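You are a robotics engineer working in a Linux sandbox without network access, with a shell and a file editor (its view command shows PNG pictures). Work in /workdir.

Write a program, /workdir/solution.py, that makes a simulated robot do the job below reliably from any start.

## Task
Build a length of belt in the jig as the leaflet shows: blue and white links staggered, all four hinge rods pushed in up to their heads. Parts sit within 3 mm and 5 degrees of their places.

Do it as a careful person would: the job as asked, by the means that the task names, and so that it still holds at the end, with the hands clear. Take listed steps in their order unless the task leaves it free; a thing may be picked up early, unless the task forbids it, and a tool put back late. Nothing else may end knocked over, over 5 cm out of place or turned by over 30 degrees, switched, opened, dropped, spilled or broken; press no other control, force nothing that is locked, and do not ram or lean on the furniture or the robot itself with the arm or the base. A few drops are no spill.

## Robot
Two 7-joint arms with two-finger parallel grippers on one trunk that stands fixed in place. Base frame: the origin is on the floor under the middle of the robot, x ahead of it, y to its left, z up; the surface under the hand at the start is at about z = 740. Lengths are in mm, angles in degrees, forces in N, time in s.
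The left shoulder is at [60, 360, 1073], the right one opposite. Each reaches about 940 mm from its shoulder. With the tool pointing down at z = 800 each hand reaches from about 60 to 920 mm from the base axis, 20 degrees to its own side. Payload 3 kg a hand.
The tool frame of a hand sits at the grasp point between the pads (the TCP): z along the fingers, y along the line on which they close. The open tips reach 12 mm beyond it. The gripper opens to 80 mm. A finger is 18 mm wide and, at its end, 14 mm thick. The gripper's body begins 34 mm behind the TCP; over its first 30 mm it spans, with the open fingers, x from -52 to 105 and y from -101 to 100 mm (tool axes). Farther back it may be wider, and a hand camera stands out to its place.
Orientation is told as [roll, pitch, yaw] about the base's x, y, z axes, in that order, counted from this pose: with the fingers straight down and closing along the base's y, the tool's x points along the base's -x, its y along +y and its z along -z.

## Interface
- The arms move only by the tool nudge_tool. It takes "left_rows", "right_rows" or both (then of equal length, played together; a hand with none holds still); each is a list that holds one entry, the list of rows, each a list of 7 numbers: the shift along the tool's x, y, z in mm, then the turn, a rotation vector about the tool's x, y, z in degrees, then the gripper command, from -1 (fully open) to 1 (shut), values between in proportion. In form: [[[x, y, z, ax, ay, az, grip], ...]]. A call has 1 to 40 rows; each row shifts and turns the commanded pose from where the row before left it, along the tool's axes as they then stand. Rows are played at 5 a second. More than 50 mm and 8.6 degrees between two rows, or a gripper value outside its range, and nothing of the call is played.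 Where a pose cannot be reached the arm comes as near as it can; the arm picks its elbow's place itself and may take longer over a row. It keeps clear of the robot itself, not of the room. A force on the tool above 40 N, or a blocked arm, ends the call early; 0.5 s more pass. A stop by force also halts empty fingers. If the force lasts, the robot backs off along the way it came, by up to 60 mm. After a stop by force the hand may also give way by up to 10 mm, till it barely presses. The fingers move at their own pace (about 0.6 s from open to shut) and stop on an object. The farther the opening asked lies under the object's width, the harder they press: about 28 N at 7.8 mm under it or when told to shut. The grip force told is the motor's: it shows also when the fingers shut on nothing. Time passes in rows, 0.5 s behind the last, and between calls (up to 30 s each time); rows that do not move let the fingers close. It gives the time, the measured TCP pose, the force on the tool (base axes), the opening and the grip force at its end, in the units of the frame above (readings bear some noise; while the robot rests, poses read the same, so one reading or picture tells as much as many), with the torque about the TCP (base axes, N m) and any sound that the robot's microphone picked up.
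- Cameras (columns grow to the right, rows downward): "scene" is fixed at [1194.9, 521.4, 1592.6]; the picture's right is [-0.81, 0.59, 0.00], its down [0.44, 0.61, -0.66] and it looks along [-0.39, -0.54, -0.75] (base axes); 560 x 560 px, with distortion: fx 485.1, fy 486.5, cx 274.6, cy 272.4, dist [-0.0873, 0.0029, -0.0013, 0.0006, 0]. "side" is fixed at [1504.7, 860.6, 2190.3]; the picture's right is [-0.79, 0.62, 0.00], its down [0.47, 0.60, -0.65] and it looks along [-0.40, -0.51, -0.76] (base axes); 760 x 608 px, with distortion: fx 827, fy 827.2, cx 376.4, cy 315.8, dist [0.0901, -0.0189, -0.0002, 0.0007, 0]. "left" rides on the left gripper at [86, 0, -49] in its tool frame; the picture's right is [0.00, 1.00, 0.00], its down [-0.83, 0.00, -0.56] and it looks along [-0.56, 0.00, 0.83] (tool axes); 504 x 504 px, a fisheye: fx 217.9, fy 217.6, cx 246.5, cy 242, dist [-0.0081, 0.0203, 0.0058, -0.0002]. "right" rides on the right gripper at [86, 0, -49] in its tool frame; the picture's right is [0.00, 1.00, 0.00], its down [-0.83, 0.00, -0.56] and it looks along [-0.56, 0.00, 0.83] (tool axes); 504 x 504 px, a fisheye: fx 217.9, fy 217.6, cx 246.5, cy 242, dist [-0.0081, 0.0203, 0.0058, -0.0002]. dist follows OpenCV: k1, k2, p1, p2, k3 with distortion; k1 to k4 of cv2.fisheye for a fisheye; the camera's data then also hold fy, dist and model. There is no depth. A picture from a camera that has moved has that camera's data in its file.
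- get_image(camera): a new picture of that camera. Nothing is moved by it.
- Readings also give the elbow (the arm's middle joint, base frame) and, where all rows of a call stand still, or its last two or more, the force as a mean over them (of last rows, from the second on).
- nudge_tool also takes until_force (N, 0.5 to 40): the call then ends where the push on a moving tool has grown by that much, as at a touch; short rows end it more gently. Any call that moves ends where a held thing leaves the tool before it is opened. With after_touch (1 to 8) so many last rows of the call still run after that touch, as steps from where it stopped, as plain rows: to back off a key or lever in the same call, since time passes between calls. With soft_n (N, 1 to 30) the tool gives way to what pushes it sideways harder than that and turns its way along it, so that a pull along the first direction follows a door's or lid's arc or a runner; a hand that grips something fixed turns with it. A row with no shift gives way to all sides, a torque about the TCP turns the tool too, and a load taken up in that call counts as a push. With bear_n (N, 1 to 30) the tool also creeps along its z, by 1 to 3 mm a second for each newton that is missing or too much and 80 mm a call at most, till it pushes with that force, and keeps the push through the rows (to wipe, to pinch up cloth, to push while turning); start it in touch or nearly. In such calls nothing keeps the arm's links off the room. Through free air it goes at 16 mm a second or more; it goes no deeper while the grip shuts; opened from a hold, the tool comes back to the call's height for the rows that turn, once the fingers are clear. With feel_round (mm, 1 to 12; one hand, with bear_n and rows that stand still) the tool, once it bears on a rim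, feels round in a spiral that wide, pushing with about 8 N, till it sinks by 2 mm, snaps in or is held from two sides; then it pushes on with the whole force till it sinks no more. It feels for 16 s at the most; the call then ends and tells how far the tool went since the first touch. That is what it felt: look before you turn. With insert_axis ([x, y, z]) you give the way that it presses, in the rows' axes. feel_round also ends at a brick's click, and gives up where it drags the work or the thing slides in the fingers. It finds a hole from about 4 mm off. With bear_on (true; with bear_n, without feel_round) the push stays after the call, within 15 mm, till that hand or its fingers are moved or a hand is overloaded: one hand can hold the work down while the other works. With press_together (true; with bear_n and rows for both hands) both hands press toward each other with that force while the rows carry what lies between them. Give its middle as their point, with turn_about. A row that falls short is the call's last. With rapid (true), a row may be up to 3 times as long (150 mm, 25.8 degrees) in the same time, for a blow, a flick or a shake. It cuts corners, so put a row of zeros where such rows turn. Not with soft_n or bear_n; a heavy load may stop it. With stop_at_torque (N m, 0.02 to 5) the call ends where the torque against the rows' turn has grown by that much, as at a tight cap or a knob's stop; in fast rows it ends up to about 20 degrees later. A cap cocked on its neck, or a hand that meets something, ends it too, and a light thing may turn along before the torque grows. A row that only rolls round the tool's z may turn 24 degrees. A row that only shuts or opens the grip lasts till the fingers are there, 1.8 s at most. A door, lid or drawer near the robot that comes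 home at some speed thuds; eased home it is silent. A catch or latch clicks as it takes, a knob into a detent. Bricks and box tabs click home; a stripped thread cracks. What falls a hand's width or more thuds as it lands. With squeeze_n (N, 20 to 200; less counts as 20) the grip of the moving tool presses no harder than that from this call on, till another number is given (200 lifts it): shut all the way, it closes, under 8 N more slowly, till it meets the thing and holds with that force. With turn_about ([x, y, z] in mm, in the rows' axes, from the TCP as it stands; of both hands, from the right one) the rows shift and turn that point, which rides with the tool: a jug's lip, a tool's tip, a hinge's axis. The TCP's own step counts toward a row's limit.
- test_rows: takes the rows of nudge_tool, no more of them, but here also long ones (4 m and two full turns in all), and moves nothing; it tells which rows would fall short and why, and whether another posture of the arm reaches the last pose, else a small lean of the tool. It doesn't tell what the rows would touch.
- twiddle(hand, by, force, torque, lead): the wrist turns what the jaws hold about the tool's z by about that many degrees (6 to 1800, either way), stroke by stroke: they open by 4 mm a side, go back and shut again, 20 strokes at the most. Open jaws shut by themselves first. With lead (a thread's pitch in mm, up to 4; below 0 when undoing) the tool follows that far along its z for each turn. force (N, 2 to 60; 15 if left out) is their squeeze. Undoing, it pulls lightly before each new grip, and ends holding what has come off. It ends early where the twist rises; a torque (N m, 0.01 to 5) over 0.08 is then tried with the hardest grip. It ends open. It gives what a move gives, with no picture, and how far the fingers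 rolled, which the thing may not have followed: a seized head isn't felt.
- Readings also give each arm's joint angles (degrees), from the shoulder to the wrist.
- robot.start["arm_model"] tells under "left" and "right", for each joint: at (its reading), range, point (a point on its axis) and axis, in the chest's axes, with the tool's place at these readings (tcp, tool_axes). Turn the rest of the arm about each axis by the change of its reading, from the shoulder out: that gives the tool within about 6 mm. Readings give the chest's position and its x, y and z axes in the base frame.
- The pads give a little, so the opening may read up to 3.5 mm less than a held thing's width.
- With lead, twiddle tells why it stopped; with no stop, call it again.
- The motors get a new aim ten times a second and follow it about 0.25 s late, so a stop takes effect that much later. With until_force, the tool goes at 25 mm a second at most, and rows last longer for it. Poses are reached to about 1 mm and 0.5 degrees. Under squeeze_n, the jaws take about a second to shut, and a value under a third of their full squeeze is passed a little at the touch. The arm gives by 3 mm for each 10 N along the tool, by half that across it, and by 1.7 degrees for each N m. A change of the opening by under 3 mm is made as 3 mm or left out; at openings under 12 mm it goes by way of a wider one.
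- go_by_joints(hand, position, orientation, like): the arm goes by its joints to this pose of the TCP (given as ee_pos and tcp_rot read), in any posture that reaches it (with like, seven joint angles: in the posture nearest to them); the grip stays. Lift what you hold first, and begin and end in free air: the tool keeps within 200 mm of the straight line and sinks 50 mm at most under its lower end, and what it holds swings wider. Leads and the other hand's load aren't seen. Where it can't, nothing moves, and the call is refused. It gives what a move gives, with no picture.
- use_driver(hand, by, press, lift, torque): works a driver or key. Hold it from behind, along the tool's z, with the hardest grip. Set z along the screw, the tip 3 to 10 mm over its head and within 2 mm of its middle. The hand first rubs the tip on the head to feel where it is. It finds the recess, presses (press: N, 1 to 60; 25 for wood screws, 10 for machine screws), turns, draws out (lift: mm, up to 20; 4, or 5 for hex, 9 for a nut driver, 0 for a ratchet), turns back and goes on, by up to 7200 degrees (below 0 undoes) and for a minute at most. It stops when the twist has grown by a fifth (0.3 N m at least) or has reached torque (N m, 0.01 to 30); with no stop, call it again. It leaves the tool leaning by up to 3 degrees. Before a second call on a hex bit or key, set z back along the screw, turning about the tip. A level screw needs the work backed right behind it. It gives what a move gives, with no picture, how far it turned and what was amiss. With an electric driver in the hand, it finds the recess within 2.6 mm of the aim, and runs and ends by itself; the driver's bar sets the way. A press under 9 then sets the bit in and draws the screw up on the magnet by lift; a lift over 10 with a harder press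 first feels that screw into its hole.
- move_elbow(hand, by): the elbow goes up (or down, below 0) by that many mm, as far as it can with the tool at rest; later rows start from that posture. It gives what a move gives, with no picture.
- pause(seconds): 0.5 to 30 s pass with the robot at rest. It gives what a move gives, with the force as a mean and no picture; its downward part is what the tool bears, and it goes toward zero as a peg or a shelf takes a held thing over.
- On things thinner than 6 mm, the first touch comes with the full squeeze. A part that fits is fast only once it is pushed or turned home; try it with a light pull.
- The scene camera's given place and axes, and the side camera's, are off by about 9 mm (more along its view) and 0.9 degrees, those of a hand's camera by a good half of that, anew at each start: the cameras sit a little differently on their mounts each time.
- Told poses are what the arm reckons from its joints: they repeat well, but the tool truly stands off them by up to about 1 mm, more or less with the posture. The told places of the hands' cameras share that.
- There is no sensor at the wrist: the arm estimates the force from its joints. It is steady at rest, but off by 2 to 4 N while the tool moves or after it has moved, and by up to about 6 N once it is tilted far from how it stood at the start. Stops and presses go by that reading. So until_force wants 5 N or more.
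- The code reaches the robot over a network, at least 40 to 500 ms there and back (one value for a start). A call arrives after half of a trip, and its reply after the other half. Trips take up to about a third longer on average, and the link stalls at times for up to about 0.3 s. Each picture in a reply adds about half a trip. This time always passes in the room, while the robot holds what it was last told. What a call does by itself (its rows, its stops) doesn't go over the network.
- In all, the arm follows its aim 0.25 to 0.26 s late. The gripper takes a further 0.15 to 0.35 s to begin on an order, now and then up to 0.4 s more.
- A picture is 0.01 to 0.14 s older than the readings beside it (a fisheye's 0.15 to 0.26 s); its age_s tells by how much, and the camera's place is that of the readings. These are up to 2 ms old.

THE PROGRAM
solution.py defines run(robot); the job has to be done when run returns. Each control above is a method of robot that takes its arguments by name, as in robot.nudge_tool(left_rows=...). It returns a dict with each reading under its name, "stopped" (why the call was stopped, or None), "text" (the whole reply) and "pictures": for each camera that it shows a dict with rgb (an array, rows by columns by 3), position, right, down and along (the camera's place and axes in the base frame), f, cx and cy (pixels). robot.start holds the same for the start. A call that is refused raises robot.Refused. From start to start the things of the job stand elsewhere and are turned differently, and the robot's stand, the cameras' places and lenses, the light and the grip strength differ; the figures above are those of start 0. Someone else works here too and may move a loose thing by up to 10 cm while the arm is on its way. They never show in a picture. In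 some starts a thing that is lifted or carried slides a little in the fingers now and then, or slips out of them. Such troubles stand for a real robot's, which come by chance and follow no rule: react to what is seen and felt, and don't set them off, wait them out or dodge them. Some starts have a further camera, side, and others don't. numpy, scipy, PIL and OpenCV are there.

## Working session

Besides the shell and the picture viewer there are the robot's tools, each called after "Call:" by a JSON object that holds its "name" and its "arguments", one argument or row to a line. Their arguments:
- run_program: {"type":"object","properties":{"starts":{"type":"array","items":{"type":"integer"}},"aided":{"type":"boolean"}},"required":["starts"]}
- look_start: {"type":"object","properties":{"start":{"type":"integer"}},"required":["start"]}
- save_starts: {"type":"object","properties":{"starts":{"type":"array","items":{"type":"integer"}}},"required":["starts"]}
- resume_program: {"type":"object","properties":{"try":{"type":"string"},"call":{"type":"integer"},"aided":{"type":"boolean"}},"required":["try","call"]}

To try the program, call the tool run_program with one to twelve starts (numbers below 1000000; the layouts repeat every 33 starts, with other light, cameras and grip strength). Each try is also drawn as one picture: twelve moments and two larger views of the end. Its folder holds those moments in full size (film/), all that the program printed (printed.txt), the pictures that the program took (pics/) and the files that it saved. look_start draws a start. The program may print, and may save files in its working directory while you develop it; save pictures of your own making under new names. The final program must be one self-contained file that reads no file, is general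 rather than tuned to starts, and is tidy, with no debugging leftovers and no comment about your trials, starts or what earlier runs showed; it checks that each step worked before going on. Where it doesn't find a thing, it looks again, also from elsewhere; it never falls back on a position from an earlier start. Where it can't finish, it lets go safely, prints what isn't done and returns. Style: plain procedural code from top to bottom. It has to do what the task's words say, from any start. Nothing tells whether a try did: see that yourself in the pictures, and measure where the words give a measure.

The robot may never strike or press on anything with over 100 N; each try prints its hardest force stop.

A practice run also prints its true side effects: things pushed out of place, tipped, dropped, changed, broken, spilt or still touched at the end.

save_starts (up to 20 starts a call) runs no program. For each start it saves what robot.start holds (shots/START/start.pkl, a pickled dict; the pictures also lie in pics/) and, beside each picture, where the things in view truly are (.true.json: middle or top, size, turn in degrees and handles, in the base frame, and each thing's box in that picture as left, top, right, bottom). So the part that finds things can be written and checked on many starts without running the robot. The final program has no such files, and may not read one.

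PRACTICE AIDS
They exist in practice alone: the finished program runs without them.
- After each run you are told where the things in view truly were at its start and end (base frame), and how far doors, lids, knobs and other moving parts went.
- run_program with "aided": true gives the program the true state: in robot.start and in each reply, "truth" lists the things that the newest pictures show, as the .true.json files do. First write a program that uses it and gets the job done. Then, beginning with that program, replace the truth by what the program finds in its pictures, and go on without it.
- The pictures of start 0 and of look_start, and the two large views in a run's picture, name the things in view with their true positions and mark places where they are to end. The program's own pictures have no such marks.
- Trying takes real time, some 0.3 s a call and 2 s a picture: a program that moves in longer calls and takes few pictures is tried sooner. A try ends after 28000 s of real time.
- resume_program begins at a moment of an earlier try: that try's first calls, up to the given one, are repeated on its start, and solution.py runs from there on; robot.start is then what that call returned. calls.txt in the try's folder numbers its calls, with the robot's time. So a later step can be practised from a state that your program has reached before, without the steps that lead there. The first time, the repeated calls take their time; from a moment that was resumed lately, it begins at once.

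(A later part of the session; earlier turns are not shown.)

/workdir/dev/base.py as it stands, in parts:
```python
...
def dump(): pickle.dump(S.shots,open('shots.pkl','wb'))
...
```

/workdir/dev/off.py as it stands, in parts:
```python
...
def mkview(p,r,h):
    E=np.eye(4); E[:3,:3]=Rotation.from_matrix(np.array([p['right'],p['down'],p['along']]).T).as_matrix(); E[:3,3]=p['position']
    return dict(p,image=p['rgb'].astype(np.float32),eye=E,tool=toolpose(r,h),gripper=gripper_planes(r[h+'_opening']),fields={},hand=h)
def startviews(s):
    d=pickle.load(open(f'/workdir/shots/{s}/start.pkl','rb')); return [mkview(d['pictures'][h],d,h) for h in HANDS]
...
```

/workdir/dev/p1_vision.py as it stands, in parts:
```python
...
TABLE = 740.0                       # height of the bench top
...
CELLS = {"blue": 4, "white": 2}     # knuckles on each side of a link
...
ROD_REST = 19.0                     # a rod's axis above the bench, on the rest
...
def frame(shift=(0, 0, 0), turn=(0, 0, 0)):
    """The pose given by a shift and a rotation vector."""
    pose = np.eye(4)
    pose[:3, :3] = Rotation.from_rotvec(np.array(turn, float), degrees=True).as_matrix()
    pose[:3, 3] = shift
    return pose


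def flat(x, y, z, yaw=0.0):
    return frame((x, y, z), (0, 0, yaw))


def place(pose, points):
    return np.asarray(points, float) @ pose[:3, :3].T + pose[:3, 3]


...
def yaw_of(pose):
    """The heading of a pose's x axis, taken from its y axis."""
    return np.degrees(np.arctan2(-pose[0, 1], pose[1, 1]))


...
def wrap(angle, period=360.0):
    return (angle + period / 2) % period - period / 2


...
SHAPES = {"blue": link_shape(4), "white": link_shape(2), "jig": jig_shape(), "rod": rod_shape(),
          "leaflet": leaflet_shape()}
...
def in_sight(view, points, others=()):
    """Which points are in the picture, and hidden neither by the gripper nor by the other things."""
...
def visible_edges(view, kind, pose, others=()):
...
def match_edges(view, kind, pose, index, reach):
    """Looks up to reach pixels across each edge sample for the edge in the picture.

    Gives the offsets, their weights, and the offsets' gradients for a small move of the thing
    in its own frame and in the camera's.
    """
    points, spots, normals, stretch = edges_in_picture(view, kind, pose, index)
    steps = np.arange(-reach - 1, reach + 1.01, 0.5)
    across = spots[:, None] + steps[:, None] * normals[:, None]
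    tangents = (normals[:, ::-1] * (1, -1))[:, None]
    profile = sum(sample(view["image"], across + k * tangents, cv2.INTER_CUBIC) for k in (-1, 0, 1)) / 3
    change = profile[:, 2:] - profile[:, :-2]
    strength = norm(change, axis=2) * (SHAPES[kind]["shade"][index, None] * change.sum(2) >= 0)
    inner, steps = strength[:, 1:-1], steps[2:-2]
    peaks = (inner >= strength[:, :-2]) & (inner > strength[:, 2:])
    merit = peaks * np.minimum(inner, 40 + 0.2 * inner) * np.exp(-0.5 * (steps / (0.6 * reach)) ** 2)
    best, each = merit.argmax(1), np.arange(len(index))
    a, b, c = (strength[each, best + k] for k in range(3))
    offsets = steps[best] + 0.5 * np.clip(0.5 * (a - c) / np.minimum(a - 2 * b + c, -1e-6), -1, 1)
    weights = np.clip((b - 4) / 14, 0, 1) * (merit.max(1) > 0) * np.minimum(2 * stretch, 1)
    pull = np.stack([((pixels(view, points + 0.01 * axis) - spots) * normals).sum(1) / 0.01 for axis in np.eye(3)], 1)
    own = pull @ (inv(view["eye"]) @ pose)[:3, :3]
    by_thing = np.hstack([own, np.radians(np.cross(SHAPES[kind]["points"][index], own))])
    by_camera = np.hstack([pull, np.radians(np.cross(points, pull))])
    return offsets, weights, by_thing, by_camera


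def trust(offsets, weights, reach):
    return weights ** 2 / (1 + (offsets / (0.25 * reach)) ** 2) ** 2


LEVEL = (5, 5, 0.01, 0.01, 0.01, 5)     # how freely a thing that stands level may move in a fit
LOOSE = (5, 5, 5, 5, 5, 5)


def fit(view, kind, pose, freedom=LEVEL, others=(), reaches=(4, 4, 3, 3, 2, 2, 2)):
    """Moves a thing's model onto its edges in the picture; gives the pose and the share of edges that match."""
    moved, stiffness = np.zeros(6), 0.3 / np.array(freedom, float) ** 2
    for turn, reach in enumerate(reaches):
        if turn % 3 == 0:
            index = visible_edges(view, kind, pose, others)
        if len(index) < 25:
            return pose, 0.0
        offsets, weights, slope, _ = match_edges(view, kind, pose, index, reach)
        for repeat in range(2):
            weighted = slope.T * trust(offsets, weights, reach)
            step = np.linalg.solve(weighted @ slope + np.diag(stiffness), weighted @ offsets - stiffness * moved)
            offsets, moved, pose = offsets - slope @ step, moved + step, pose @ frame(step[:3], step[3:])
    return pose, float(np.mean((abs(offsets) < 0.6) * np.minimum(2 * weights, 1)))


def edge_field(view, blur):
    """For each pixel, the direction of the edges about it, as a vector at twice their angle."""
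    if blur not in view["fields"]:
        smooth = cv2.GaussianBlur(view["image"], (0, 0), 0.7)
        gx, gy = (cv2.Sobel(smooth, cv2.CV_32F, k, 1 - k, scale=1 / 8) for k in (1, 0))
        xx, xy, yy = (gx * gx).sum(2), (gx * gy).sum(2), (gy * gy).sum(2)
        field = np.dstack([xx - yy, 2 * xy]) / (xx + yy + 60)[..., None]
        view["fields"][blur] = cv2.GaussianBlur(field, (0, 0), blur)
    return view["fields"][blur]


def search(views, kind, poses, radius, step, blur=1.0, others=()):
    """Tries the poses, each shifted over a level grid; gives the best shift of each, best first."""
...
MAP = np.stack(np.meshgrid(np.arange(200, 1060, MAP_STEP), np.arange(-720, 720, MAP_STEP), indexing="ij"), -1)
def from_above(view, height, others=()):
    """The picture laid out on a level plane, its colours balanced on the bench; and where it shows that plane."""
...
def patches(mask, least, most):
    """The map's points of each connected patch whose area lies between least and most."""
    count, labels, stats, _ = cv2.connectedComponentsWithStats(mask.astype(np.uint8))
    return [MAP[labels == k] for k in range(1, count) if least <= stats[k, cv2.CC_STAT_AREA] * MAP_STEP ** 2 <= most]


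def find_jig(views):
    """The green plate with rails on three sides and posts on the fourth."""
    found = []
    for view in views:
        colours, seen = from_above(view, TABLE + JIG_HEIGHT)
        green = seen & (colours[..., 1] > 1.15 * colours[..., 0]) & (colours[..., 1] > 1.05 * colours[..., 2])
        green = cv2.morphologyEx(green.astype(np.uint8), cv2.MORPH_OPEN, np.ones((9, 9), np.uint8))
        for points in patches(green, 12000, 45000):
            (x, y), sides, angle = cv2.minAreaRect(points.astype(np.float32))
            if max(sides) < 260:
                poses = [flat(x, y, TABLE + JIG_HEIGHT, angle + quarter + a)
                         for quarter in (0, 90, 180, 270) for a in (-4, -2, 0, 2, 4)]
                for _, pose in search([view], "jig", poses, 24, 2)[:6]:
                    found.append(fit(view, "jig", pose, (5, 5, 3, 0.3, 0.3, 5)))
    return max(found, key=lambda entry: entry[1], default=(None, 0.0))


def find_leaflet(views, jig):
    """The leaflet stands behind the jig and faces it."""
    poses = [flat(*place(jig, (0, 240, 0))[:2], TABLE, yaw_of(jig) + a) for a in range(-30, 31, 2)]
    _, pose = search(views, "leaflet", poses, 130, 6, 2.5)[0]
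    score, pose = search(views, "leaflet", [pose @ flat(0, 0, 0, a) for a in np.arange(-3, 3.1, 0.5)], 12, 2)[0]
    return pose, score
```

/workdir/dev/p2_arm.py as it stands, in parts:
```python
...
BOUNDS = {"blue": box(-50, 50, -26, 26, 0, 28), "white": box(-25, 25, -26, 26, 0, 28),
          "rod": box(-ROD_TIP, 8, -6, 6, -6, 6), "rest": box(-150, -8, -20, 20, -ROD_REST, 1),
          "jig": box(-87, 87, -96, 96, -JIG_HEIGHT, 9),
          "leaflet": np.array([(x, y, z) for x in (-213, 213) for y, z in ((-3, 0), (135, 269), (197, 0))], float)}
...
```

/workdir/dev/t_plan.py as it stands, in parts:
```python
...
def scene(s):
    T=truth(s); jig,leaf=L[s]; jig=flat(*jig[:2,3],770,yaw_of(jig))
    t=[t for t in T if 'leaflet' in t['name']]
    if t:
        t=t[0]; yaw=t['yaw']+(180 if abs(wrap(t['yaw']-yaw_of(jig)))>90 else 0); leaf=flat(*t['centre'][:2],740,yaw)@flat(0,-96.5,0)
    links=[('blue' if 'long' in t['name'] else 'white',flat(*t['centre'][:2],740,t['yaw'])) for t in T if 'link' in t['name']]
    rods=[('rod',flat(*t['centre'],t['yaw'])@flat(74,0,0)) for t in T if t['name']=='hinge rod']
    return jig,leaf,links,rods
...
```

View /workdir/v/a.png

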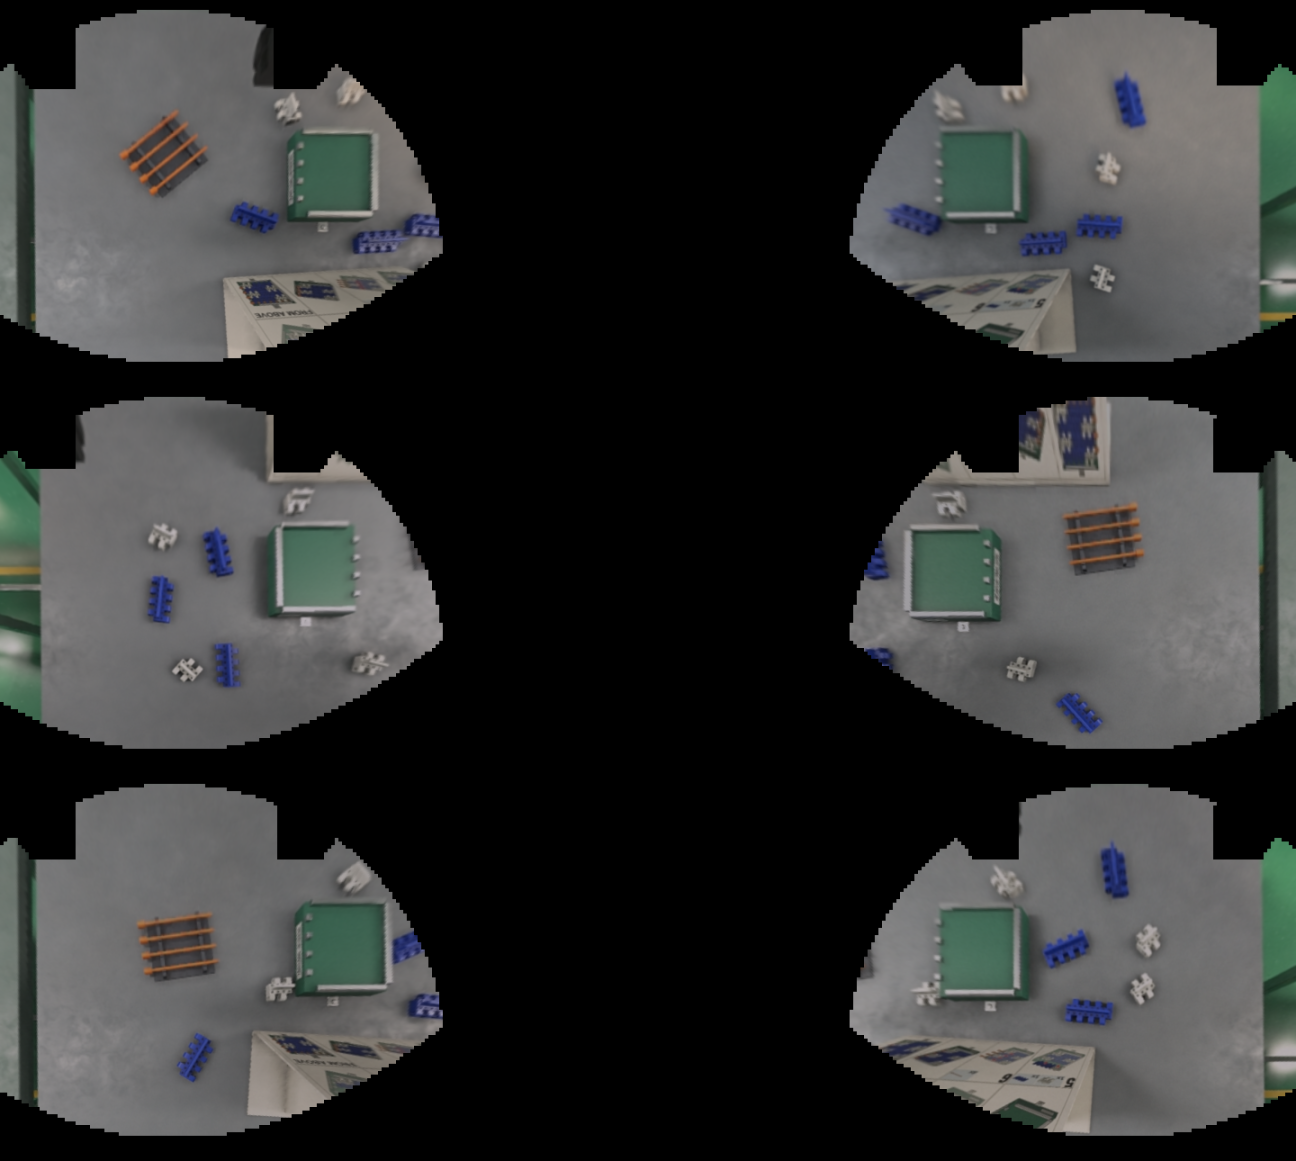

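```bash
cd /workdir/dev; python3 - <<'E'
s=open('p1_vision.py').read()
a=s.index("def fit("); b=s.index("def edge_field")
s=s[:a]+'''def fit(views, kind, pose, freedom=LEVEL, others=(), reaches=(4, 4, 3, 3, 2, 2, 2)):
    """Moves a thing's model onto its edges in the pictures; gives the pose and the share of edges that match."""
    moved, stiffness = np.zeros(6), 0.3 / np.array(freedom, float) ** 2
    for turn, reach in enumerate(reaches):
        if turn % 3 == 0:
            shown = [(view, visible_edges(view, kind, pose, others)) for view in views]
        if sum(len(index) for _, index in shown) < 25:
            return pose, 0.0
        matches = [match_edges(view, kind, pose, index, reach) for view, index in shown if len(index)]
        offsets, weights, slope = map(np.concatenate, zip(*matches))
        for repeat in range(2):
            weighted = slope.T * (weights / (1 + (offsets / (0.25 * reach)) ** 2)) ** 2
            step = np.linalg.solve(weighted @ slope + np.diag(stiffness), weighted @ offsets - stiffness * moved)
            offsets, moved, pose = offsets - slope @ step, moved + step, pose @ frame(step[:3], step[3:])
    return pose, float(np.mean((abs(offsets) < 0.6) * np.minimum(2 * weights, 1)))


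'''+s[b:]
a=s.index("def trust("); b=s.index("LEVEL = ")
s=s[:a]+s[b:]
s=s.replace('''    by_thing = np.hstack([own, np.radians(np.cross(SHAPES[kind]["points"][index], own))])
    by_camera = np.hstack([pull, np.radians(np.cross(points, pull))])
    return offsets, weights, by_thing, by_camera''','''    return offsets, weights, np.hstack([own, np.radians(np.cross(SHAPES[kind]["points"][index], own))])''')
s=s.replace('''    Gives the offsets, their weights, and the offsets' gradients for a small move of the thing
    in its own frame and in the camera's.''','''    Gives the offsets, their weights, and their gradients for a small move of the thing in its own frame.''')
s=s.replace('fit(view, "jig", pose, (5, 5, 3, 0.3, 0.3, 5))','fit([view], "jig", pose, (5, 5, 3, 0.3, 0.3, 5))')
s=s.replace("""(0, 240, 0))[:2], TABLE, yaw_of(jig) + a) for a in range(-30, 31, 2)]
    _, pose = search(views, "leaflet", poses, 130, 6, 2.5)[0]""","""(0, 250, 0))[:2], TABLE, yaw_of(jig) + a) for a in range(-30, 31, 2)]
    _, pose = search(views, "leaflet", poses, 168, 6, 2.5)[0]""")
s+='''

def tinted(colours, seen, kind):
    """Where the map has the colour of this kind of part."""
    red, green, blue = colours.transpose(2, 0, 1)
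    if kind == "blue":
        return seen & (blue > 1.4 * red) & (blue > 1.25 * green)
    if kind == "rod":
        return seen & (red > 1.5 * blue) & (red > 1.2 * green)
    grey = np.where(seen, colours.min(2), 1)
    ground = cv2.medianBlur(np.clip(80 * grey, 0, 255).astype(np.uint8), 51) / 80
    busy = cv2.morphologyEx(grey, cv2.MORPH_GRADIENT, np.ones((7, 7), np.uint8))
    return seen & (grey > 1.06 * ground) & (busy > 0.25 * ground)


def best_fit(views, kind, poses, radius, others, freedom=LEVEL, tries=3):
    """Searches about the poses, then fits the most promising ones; gives the best pose and its quality."""
    distance = min(norm(view["eye"][:3, 3] - poses[0][:3, 3]) for view in views)
    step = max(distance / 150, radius / 14)
    found = search(views, kind, poses, radius, step, 1.0 if step * 150 < 1.3 * distance else 2.0, others)
    return max((fit(views, kind, pose, freedom, others) for _, pose in found[:tries]), key=lambda entry: entry[1])


def find_links(view, kind, height, others):
    """The links that stand upright at this height, each with the quality of its fit."""
    density = cv2.GaussianBlur(tinted(*from_above(view, height + 13, others), kind).astype(np.float32), (0, 0),
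                               4 + 1.5 * CELLS[kind])
    peaks = (density > 0.12) & (density == cv2.dilate(density, np.ones((21, 21), np.uint8)))
    return [best_fit([view], kind, [flat(*spot, height, yaw) for yaw in range(0, 180, 9)], 20, others)
            for spot in MAP[peaks][np.argsort(-density[peaks])[:12]]]


def lying_rod(head, direction, on_rest):
    yaw = np.degrees(np.arctan2(direction[1], direction[0]))
    return flat(*head, TABLE + ROD_REST, yaw) if on_rest else flat(*head, TABLE + 6, yaw) @ frame(turn=(0, -1.1, 0))


def find_rods(view, others):
    """The rods on the rest or on the bench, each with the quality of its fit."""
    found = []
    for on_rest in (True, False):
        mask = tinted(*from_above(view, TABLE + (ROD_REST if on_rest else 4), others), "rod")
        for points in patches(mask, 500, 3500):
            middle = points.mean(0)
            direction = np.linalg.svd(points - middle, full_matrices=False)[2][0]
            lengths = (points - middle) @ direction
            if 135 < np.ptp(lengths) < 190:
                poses = [lying_rod(middle + (end - 8 * side) * direction, side * direction, on_rest)
                         for side, end in ((1, lengths.max()), (-1, lengths.min()))]
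                found.append(best_fit([view], "rod", poses, 8, others, ROLLING))
    return found
'''
s=s.replace("LOOSE = (5, 5, 5, 5, 5, 5)","LOOSE = (5, 5, 5, 5, 5, 5)\nROLLING = (5, 5, 0.3, 0.01, 0.1, 5)")
open('p1_vision.py','w').write(s)
E
cat > t_find.py <<'E'
from t_plan import *
stats={k:[[],[],0] for k in('blue','white','rod')}
def test(s,views):
    jig0,leaf0,links,rods=scene(s%33)
    for v in views:
        jig,q=find_jig([v])
        if q<0.4: jig=jig0
        others=[('jig',jig),('leaflet',leaf0)]
        for kind in stats:
            F=find_rods(v,others) if kind=='rod' else find_links(v,kind,TABLE,others)
            T=[p for k,p in links+rods if k==kind]; hit=set()
            for p,q in F:
                d=[norm(p[:2,3]-t[:2,3])+abs(wrap(yaw_of(p)-yaw_of(t),360 if kind=='rod' else 180)) for t in T]
                ok=bool(d) and min(d)<(22 if kind=='rod' else 25) and (kind!='rod' or p[2,3]>752)
                stats[kind][0 if ok else 1].append(q)
                if ok: hit.add(int(np.argmin(d)))
                elif q>0.5 and kind!='rod': print('false',s,v['hand'],kind,np.round(p[:3,3]),round(q,2),np.round(min(d)))
            for i,t in enumerate(T):
                if i not in hit and in_sight(v,place(t,BOUNDS[kind]),others).sum()>=7 and norm(t[:3,3]-v['eye'][:3,3])<560: stats[kind][2]+=1; print('miss',s,v['hand'],kind,np.round(t[:2,3]),round(norm(t[:3,3]-v['eye'][:3,3])))
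t0=time.time()
for r in (33,34,35): test(r,[mkview(s['pic'],s['last'],s['hand']) for s in pickle.load(open(f'/workdir/runs/006_start{r}/shots.pkl','rb'))])
for s in range(33): test(s,startviews(s))
for k,(a,b,m) in stats.items(): print(k,len(a),np.round(np.percentile(a,[0,5,25,50,95]),2),'false',len(b),np.round(np.percentile(b+[0],[50,90,97,100]),2),'missed',m)
print(time.time()-t0)
E
python3 t_find.py
```

```text
false 33 left blue [ 559. -230.  740.] 0.63 52.0
false 33 left blue [ 521. -112.  740.] 0.63 45.0
false 33 left white [864. -67. 740.] 0.63 26.0
false 33 left white [ 523. -147.  740.] 0.73 235.0
false 33 left blue [ 832. -320.  740.] 0.53 32.0
false 33 left blue [ 530. -120.  740.] 0.51 38.0
false 33 left white [607. -94. 740.] 0.54 236.0
false 33 left white [ 692. -269.  740.] 0.65 33.0
false 33 left white [ 855. -315.  740.] 0.57 199.0
false 34 right white [1010. -282.  740.] 0.57 476.0
false 34 right white [ 881. -281.  740.] 0.57 427.0
false 34 right white [ 989. -319.  740.] 0.53 432.0
false 34 right white [ 899. -294.  740.] 0.56 373.0
false 35 right white [ 663. -186.  740.] 0.71 214.0
false 35 left white [ 677. -194.  740.] 0.73 212.0
false 0 left white [ 904. -203.  740.] 0.65 162.0
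miss 0 left rod [680. 414.] 494
false 0 right white [ 421. -194.  740.] 0.54 159.0
false 0 right white [559. 107. 740.] 0.88 320.0
miss 1 right rod [ 756. -361.] 525
false 2 left white [ 535. -244.  740.] 0.67 180.0
false 2 right white [ 664. -185.  740.] 0.74 216.0
false 3 right white [531.   2. 740.] 0.76 194.0
false 3 right white [535. -49. 740.] 0.81 159.0
false 3 right white [765.  66. 740.] 0.51 193.0
false 4 left white [ 572. -267.  740.] 0.51 211.0
false 4 left white [830. 135. 740.] 0.51 315.0
false 4 left white [ 598. -313.  740.] 0.55 343.0
false 4 right white [502.  52. 740.] 0.5 209.0
false 6 left white [636. 185. 740.] 0.66 241.0
false 6 left white [501. -72. 740.] 0.91 155.0
false 6 right blue [429. 110. 740.] 0.65 30.0
false 6 right white [619. 295. 740.] 0.68 179.0
miss 7 left rod [697. 408.] 487
false 8 left white [ 549. -153.  740.] 0.71 144.0
false 8 right white [479. 150. 740.] 0.52 423.0
false 9 left white [663. 222. 740.] 0.58 122.0
false 10 left white [813.  15. 740.] 0.6 395.0
false 10 left white [ 784. -172.  740.] 0.54 355.0
false 10 right blue [682. 218. 740.] 0.67 31.0
false 10 right blue [557. 172. 740.] 0.74 51.0
false 10 right white [557. 220. 740.] 0.83 140.0
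false 10 right white [ 773. -249.  740.] 0.51 366.0
false 10 right white [651. 200. 740.] 0.59 230.0
false 11 left white [661. 133. 740.] 0.73 282.0
false 11 right white [ 870. -164.  740.] 0.98 254.0
false 12 left white [775. -49. 740.] 0.53 34.0
false 12 left white [ 914. -202.  740.] 0.54 218.0
miss 12 left white [782. -37.] 508
false 12 right white [ 951. -153.  740.] 0.71 239.0
false 12 right white [ 905. -155.  740.] 0.73 205.0
false 13 left white [681. 142. 740.] 0.64 113.0
false 13 right white [1029. -242.  740.] 0.77 276.0
false 13 right white [ 970. -236.  740.] 0.66 218.0
false 13 right white [673. -89. 740.] 0.56 146.0
false 14 left white [ 532. -276.  740.] 0.53 245.0
false 14 left white [513. 744. 740.] 0.67 392.0
false 14 right white [ 875. -123.  740.] 0.69 371.0
false 14 right white [ 686. -123.  740.] 0.76 304.0
false 18 right white [ 673. -240.  740.] 0.54 214.0
false 19 left white [651. -87. 740.] 0.52 348.0
false 19 left white [573. -89. 740.] 0.89 349.0
false 19 left white [708. 102. 740.] 0.88 156.0
false 19 left white [974.  74. 740.] 0.71 254.0
false 19 left white [ 578. -152.  740.] 0.67 411.0
miss 20 right rod [ 742. -319.] 453
false 21 left white [ 631. -254.  740.] 0.51 327.0
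false 22 left white [519. 122. 740.] 0.66 169.0
false 22 right white [ 957. -304.  740.] 0.78 585.0
false 22 right white [ 866. -289.  740.] 0.71 591.0
false 23 left white [ 585. -278.  740.] 0.57 133.0
false 24 right white [425. 328. 740.] 0.8 503.0
false 25 right white [ 617. -144.  740.] 0.81 182.0
false 25 right white [ 642. -138.  740.] 0.75 168.0
false 26 left white [703. 183. 740.] 0.55 239.0
false 27 left white [ 605. -218.  740.] 0.54 407.0
false 27 left white [521. 121. 740.] 0.79 142.0
false 27 right blue [817. 316. 740.] 0.56 28.0
false 27 right white [1026.  -61.  740.] 0.63 252.0
false 27 right white [515. 116. 740.] 0.87 149.0
false 28 left blue [ 771. -357.  740.] 0.62 26.0
false 28 left white [ 595. -331.  740.] 0.54 280.0
false 29 left white [ 541. -273.  740.] 0.52 366.0
false 29 left white [ 779. -288.  740.] 0.54 568.0
false 29 left white [ 882. -164.  740.] 0.92 524.0
false 29 right white [551.  27. 740.] 0.65 176.0
false 29 right white [536. 294. 740.] 0.57 140.0
false 30 left white [534.  38. 740.] 0.81 261.0
false 30 right white [786. 270. 740.] 0.5 61.0
false 30 right white [531. 214. 740.] 0.74 222.0
false 30 right white [ 966. -371.  740.] 0.82 451.0
false 30 right white [1003. -381.  740.] 0.82 488.0
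false 30 right white [534. 214. 740.] 0.54 211.0
false 31 right white [740. 231. 740.] 0.52 364.0
false 32 left white [ 842. -245.  740.] 0.58 416.0
false 32 right white [1055. -225.  740.] 0.59 555.0
false 32 right white [ 922. -223.  740.] 0.71 465.0
false 32 right white [ 897. -224.  740.] 0.51 403.0
false 32 right white [ 899. -224.  740.] 0.51 405.0
false 32 right white [ 923. -223.  740.] 0.71 466.0
blue 254 [0.44 0.54 0.63 0.73 0.88] false 16 [0.51 0.66 0.71 0.74] missed 0
white 233 [0.42 0.49 0.67 0.75 0.88] false 632 [0.34 0.54 0.75 0.98] missed 1
rod 184 [0.58 0.71 0.86 0.9  0.96] false 187 [0.9  0.95 0.98 0.99] missed 4
209.0225088596344
```

```bash
cd /workdir/dev; cat > t_feat.py <<'E'
from t_plan import *
rec=[]
def test(s,views):
    jig0,leaf0,links,rods=scene(s%33)
    for v in views:
        jig,q=find_jig([v])
        if q<0.4: jig=jig0
        others=[('jig',jig),('leaflet',leaf0)]
        bench=np.median(v['image'][150:350,100:400].reshape(-1,3),0)
        for kind in CELLS:
            T=[p for k,p in links if k==kind]
            for p,q in find_links(v,kind,TABLE,others):
                d=min(norm(p[:2,3]-t[:2,3])+abs(wrap(yaw_of(p)-yaw_of(t),180)) for t in T)
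                vis=len(visible_edges(v,kind,p,others))/len(SHAPES[kind]['points'])
                corners=in_sight(v,place(p,BOUNDS[kind]),others).sum()
                sc=search([v],kind,[p],0,1,0.7,others)[0][0]
                rec.append((s,v['hand'],kind,d<25,q,vis,corners,sc,norm(p[:3,3]-v['eye'][:3,3]),p,d))
for r in (33,34,35): test(r,[mkview(s['pic'],s['last'],s['hand']) for s in pickle.load(open(f'/workdir/runs/006_start{r}/shots.pkl','rb'))])
for s in range(0,33,2): test(s,startviews(s))
pickle.dump(rec,open('/tmp/rec.pkl','wb'))
for kind in CELLS:
  for ok in (True,False):
    R=[r for r in rec if r[2]==kind and r[3]==ok and r[6]>=6]
    print(kind,ok,len(R),'q',np.round(np.percentile([r[4] for r in R] or [0],[0,5,25,50,75,95,100]),2),'sc',np.round(np.percentile([r[7] for r in R] or [0],[0,5,25,50,75,95,100]),2))
for r in rec:
    if r[6]>=6 and (not r[3] and r[7]>0.2 or r[3] and r[7]<0.22): print(r[:4],np.round(r[4:9],2),np.round(r[9][:2,3]),round(r[10]))
E
python3 t_feat.py
```

```text
blue True 137 q [0.47 0.54 0.66 0.73 0.82 0.88 0.93] sc [0.21 0.24 0.31 0.34 0.38 0.42 0.46]
blue False 9 q [0.1  0.21 0.46 0.62 0.63 0.72 0.74] sc [0.07 0.1  0.16 0.19 0.23 0.32 0.34]
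white True 128 q [0.43 0.49 0.67 0.75 0.82 0.89 0.94] sc [0.13 0.18 0.26 0.32 0.39 0.49 0.53]
white False 250 q [0.11 0.17 0.24 0.32 0.41 0.67 0.91] sc [0.01 0.05 0.1  0.14 0.18 0.27 0.36]
(33, 'left', 'white', np.False_) [6.3000e-01 4.3000e-01 8.0000e+00 2.9000e-01 6.9103e+02] [864. -67.] 26
(33, 'left', 'white', np.False_) [3.8000e-01 2.7000e-01 6.0000e+00 2.0000e-01 5.2582e+02] [573. -19.] 305
(33, 'left', 'white', np.False_) [7.3000e-01 5.0000e-01 8.0000e+00 2.0000e-01 6.0908e+02] [ 523. -147.] 235
(33, 'right', 'white', np.True_) [4.9000e-01 4.4000e-01 8.0000e+00 2.0000e-01 6.6713e+02] [829.  59.] 11
(33, 'left', 'blue', np.False_) [5.3000e-01 3.4000e-01 8.0000e+00 3.0000e-01 6.5381e+02] [ 832. -320.] 32
(33, 'left', 'white', np.False_) [5.4000e-01 1.3000e-01 6.0000e+00 3.0000e-01 4.6787e+02] [607. -94.] 236
(33, 'left', 'white', np.False_) [6.5000e-01 4.3000e-01 8.0000e+00 2.6000e-01 5.8984e+02] [ 692. -269.] 33
(33, 'left', 'white', np.False_) [3.200e-01 3.100e-01 6.000e+00 2.000e-01 4.377e+02] [582. -34.] 305
(33, 'right', 'white', np.False_) [4.0000e-01 1.2000e-01 6.0000e+00 2.5000e-01 4.0174e+02] [575. -54.] 303
(34, 'left', 'white', np.False_) [3.5000e-01 4.3000e-01 8.0000e+00 2.4000e-01 6.5503e+02] [774. 752.] 455
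(34, 'left', 'white', np.True_) [7.7000e-01 4.9000e-01 8.0000e+00 2.1000e-01 5.7044e+02] [ 445. -105.] 11
(34, 'left', 'white', np.False_) [2.7000e-01 3.8000e-01 8.0000e+00 2.1000e-01 7.2621e+02] [975. 729.] 515
(34, 'left', 'white', np.False_) [2.2000e-01 4.8000e-01 8.0000e+00 2.1000e-01 6.0803e+02] [783. 658.] 336
(34, 'right', 'white', np.True_) [6.3000e-01 4.6000e-01 7.0000e+00 1.5000e-01 6.7392e+02] [731. 367.] 11
(34, 'right', 'white', np.False_) [3.0000e-01 4.3000e-01 8.0000e+00 2.3000e-01 6.9832e+02] [1061. -621.] 720
(35, 'left', 'blue', np.True_) [6.7000e-01 4.5000e-01 7.0000e+00 2.2000e-01 6.9041e+02] [ 544. -243.] 16
(35, 'right', 'white', np.True_) [7.6000e-01 5.0000e-01 6.0000e+00 1.8000e-01 5.9019e+02] [818. -77.] 8
(35, 'right', 'white', np.True_) [7.4000e-01 4.3000e-01 7.0000e+00 2.2000e-01 5.7874e+02] [572.  93.] 8
(35, 'right', 'white', np.False_) [7.1000e-01 4.2000e-01 8.0000e+00 2.4000e-01 4.5789e+02] [ 663. -186.] 214
(35, 'left', 'white', np.False_) [7.3000e-01 4.9000e-01 8.0000e+00 2.7000e-01 5.3364e+02] [ 677. -194.] 212
(0, 'right', 'white', np.False_) [3.6000e-01 1.8000e-01 6.0000e+00 2.2000e-01 4.1033e+02] [569. -53.] 304
(0, 'right', 'white', np.False_) [8.8000e-01 5.0000e-01 7.0000e+00 3.6000e-01 5.0527e+02] [559. 107.] 320
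(2, 'left', 'blue', np.True_) [7.1000e-01 4.7000e-01 7.0000e+00 2.2000e-01 6.5539e+02] [ 678. -218.] 14
(2, 'left', 'white', np.False_) [6.700e-01 4.700e-01 8.000e+00 2.600e-01 6.315e+02] [ 535. -244.] 180
(2, 'right', 'white', np.False_) [4.3000e-01 3.8000e-01 8.0000e+00 2.0000e-01 6.1173e+02] [655. 304.] 308
(2, 'right', 'white', np.False_) [7.400e-01 4.900e-01 8.000e+00 3.300e-01 3.891e+02] [ 664. -185.] 216
(4, 'left', 'white', np.False_) [5.1000e-01 4.1000e-01 7.0000e+00 2.0000e-01 5.7751e+02] [ 572. -267.] 211
(4, 'right', 'white', np.True_) [4.9000e-01 3.9000e-01 6.0000e+00 1.7000e-01 6.2464e+02] [609. 263.] 22
(4, 'right', 'white', np.False_) [2.200e-01 3.800e-01 8.000e+00 2.300e-01 6.592e+02] [1090. -382.] 738
(6, 'left', 'white', np.False_) [3.800e-01 3.500e-01 8.000e+00 2.300e-01 6.196e+02] [551. 737.] 353
(6, 'left', 'white', np.True_) [5.7000e-01 5.0000e-01 8.0000e+00 1.5000e-01 5.6827e+02] [ 649. -130.] 13
(6, 'left', 'white', np.False_) [6.6000e-01 4.5000e-01 8.0000e+00 2.0000e-01 4.2431e+02] [636. 185.] 241
(6, 'left', 'white', np.False_) [9.1000e-01 5.0000e-01 8.0000e+00 3.6000e-01 4.7462e+02] [501. -72.] 155
(6, 'right', 'white', np.True_) [4.8000e-01 4.4000e-01 8.0000e+00 1.6000e-01 6.9617e+02] [766. 359.] 12
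(6, 'right', 'white', np.False_) [4.3000e-01 2.0000e-01 6.0000e+00 2.1000e-01 3.9575e+02] [553.   6.] 181
(6, 'right', 'white', np.False_) [6.8000e-01 3.8000e-01 7.0000e+00 2.7000e-01 6.0852e+02] [619. 295.] 179
(8, 'left', 'blue', np.True_) [7.1000e-01 4.8000e-01 7.0000e+00 2.1000e-01 5.1288e+02] [ 550. -141.] 14
(8, 'left', 'white', np.True_) [4.9000e-01 4.3000e-01 8.0000e+00 2.2000e-01 5.5622e+02] [ 748. -157.] 10
(8, 'left', 'white', np.False_) [2.9000e-01 4.3000e-01 8.0000e+00 2.1000e-01 6.4494e+02] [ 680. -295.] 123
(8, 'left', 'white', np.False_) [7.1000e-01 4.9000e-01 7.0000e+00 2.4000e-01 5.2179e+02] [ 549. -153.] 144
(10, 'left', 'white', np.True_) [6.300e-01 5.200e-01 8.000e+00 2.000e-01 5.464e+02] [899. 334.] 17
(10, 'right', 'blue', np.False_) [6.7000e-01 4.0000e-01 8.0000e+00 3.4000e-01 7.0276e+02] [682. 218.] 31
(10, 'right', 'white', np.False_) [4.3000e-01 2.2000e-01 6.0000e+00 2.1000e-01 5.1154e+02] [543.  -9.] 179
(12, 'right', 'white', np.True_) [6.1000e-01 4.1000e-01 7.0000e+00 2.0000e-01 5.6606e+02] [777. -44.] 9
(14, 'left', 'white', np.False_) [3.3000e-01 3.4000e-01 7.0000e+00 2.0000e-01 6.1793e+02] [593. 732.] 348
(14, 'left', 'white', np.False_) [4.7000e-01 3.9000e-01 7.0000e+00 2.5000e-01 5.3622e+02] [ 514. -225.] 182
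(14, 'right', 'white', np.True_) [6.3000e-01 4.5000e-01 8.0000e+00 2.1000e-01 6.4514e+02] [736. 188.] 3
(14, 'right', 'white', np.False_) [3.8000e-01 2.8000e-01 6.0000e+00 2.1000e-01 4.6251e+02] [544.   8.] 197
(14, 'right', 'white', np.False_) [7.6000e-01 3.8000e-01 8.0000e+00 2.4000e-01 4.7098e+02] [ 686. -123.] 304
(18, 'left', 'white', np.False_) [2.2000e-01 3.8000e-01 6.0000e+00 2.0000e-01 3.4902e+02] [430. 137.] 301
(18, 'right', 'white', np.False_) [5.4000e-01 4.5000e-01 8.0000e+00 2.5000e-01 4.3883e+02] [ 673. -240.] 214
(20, 'right', 'white', np.True_) [4.9000e-01 4.7000e-01 8.0000e+00 1.8000e-01 5.7769e+02] [559. 296.] 7
(20, 'right', 'white', np.False_) [3.4000e-01 3.9000e-01 8.0000e+00 2.7000e-01 7.2944e+02] [1082. -341.] 465
(22, 'left', 'white', np.True_) [5.0000e-01 4.4000e-01 8.0000e+00 2.2000e-01 6.2447e+02] [922. 290.] 5
(22, 'left', 'white', np.False_) [6.6000e-01 5.1000e-01 8.0000e+00 2.7000e-01 3.8264e+02] [519. 122.] 169
(24, 'left', 'white', np.True_) [6.9000e-01 4.4000e-01 8.0000e+00 2.2000e-01 6.5226e+02] [ 870. -145.] 6
(24, 'left', 'white', np.True_) [7.7000e-01 4.7000e-01 8.0000e+00 1.8000e-01 6.1691e+02] [ 722. -182.] 2
(24, 'right', 'white', np.True_) [7.5000e-01 4.9000e-01 8.0000e+00 1.3000e-01 7.0439e+02] [856. 226.] 8
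(24, 'right', 'white', np.False_) [2.200e-01 3.900e-01 8.000e+00 2.200e-01 6.692e+02] [ 607. -699.] 470
(26, 'left', 'white', np.False_) [4.8000e-01 2.1000e-01 6.0000e+00 2.1000e-01 3.9912e+02] [418. 173.] 404
(26, 'left', 'white', np.False_) [5.5000e-01 5.3000e-01 8.0000e+00 2.4000e-01 4.4307e+02] [703. 183.] 239
(26, 'right', 'blue', np.True_) [6.6000e-01 4.6000e-01 6.0000e+00 2.1000e-01 4.7764e+02] [596. 178.] 11
(26, 'right', 'white', np.True_) [4.3000e-01 4.8000e-01 8.0000e+00 1.7000e-01 5.8569e+02] [872. 219.] 12
(28, 'left', 'blue', np.False_) [6.2000e-01 4.0000e-01 8.0000e+00 2.3000e-01 6.9169e+02] [ 771. -357.] 26
(28, 'left', 'white', np.False_) [5.4000e-01 4.7000e-01 6.0000e+00 2.7000e-01 6.3059e+02] [ 595. -331.] 280
(28, 'right', 'white', np.False_) [4.800e-01 1.900e-01 6.000e+00 2.100e-01 5.415e+02] [507. -43.] 361
(30, 'left', 'white', np.False_) [5.0000e-01 4.7000e-01 8.0000e+00 2.8000e-01 6.4063e+02] [ 558. -298.] 190
(30, 'left', 'white', np.False_) [8.100e-01 4.900e-01 8.000e+00 3.000e-01 4.083e+02] [534.  38.] 261
(30, 'right', 'blue', np.False_) [3.8000e-01 3.8000e-01 8.0000e+00 2.0000e-01 7.2334e+02] [892. 230.] 30
(30, 'right', 'white', np.False_) [7.4000e-01 3.9000e-01 8.0000e+00 3.1000e-01 5.6744e+02] [531. 214.] 222
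(30, 'right', 'white', np.False_) [5.4000e-01 3.4000e-01 8.0000e+00 2.9000e-01 5.6772e+02] [534. 214.] 211
(32, 'left', 'white', np.False_) [4.1000e-01 4.9000e-01 8.0000e+00 2.4000e-01 5.9275e+02] [ 501. -298.] 247
```

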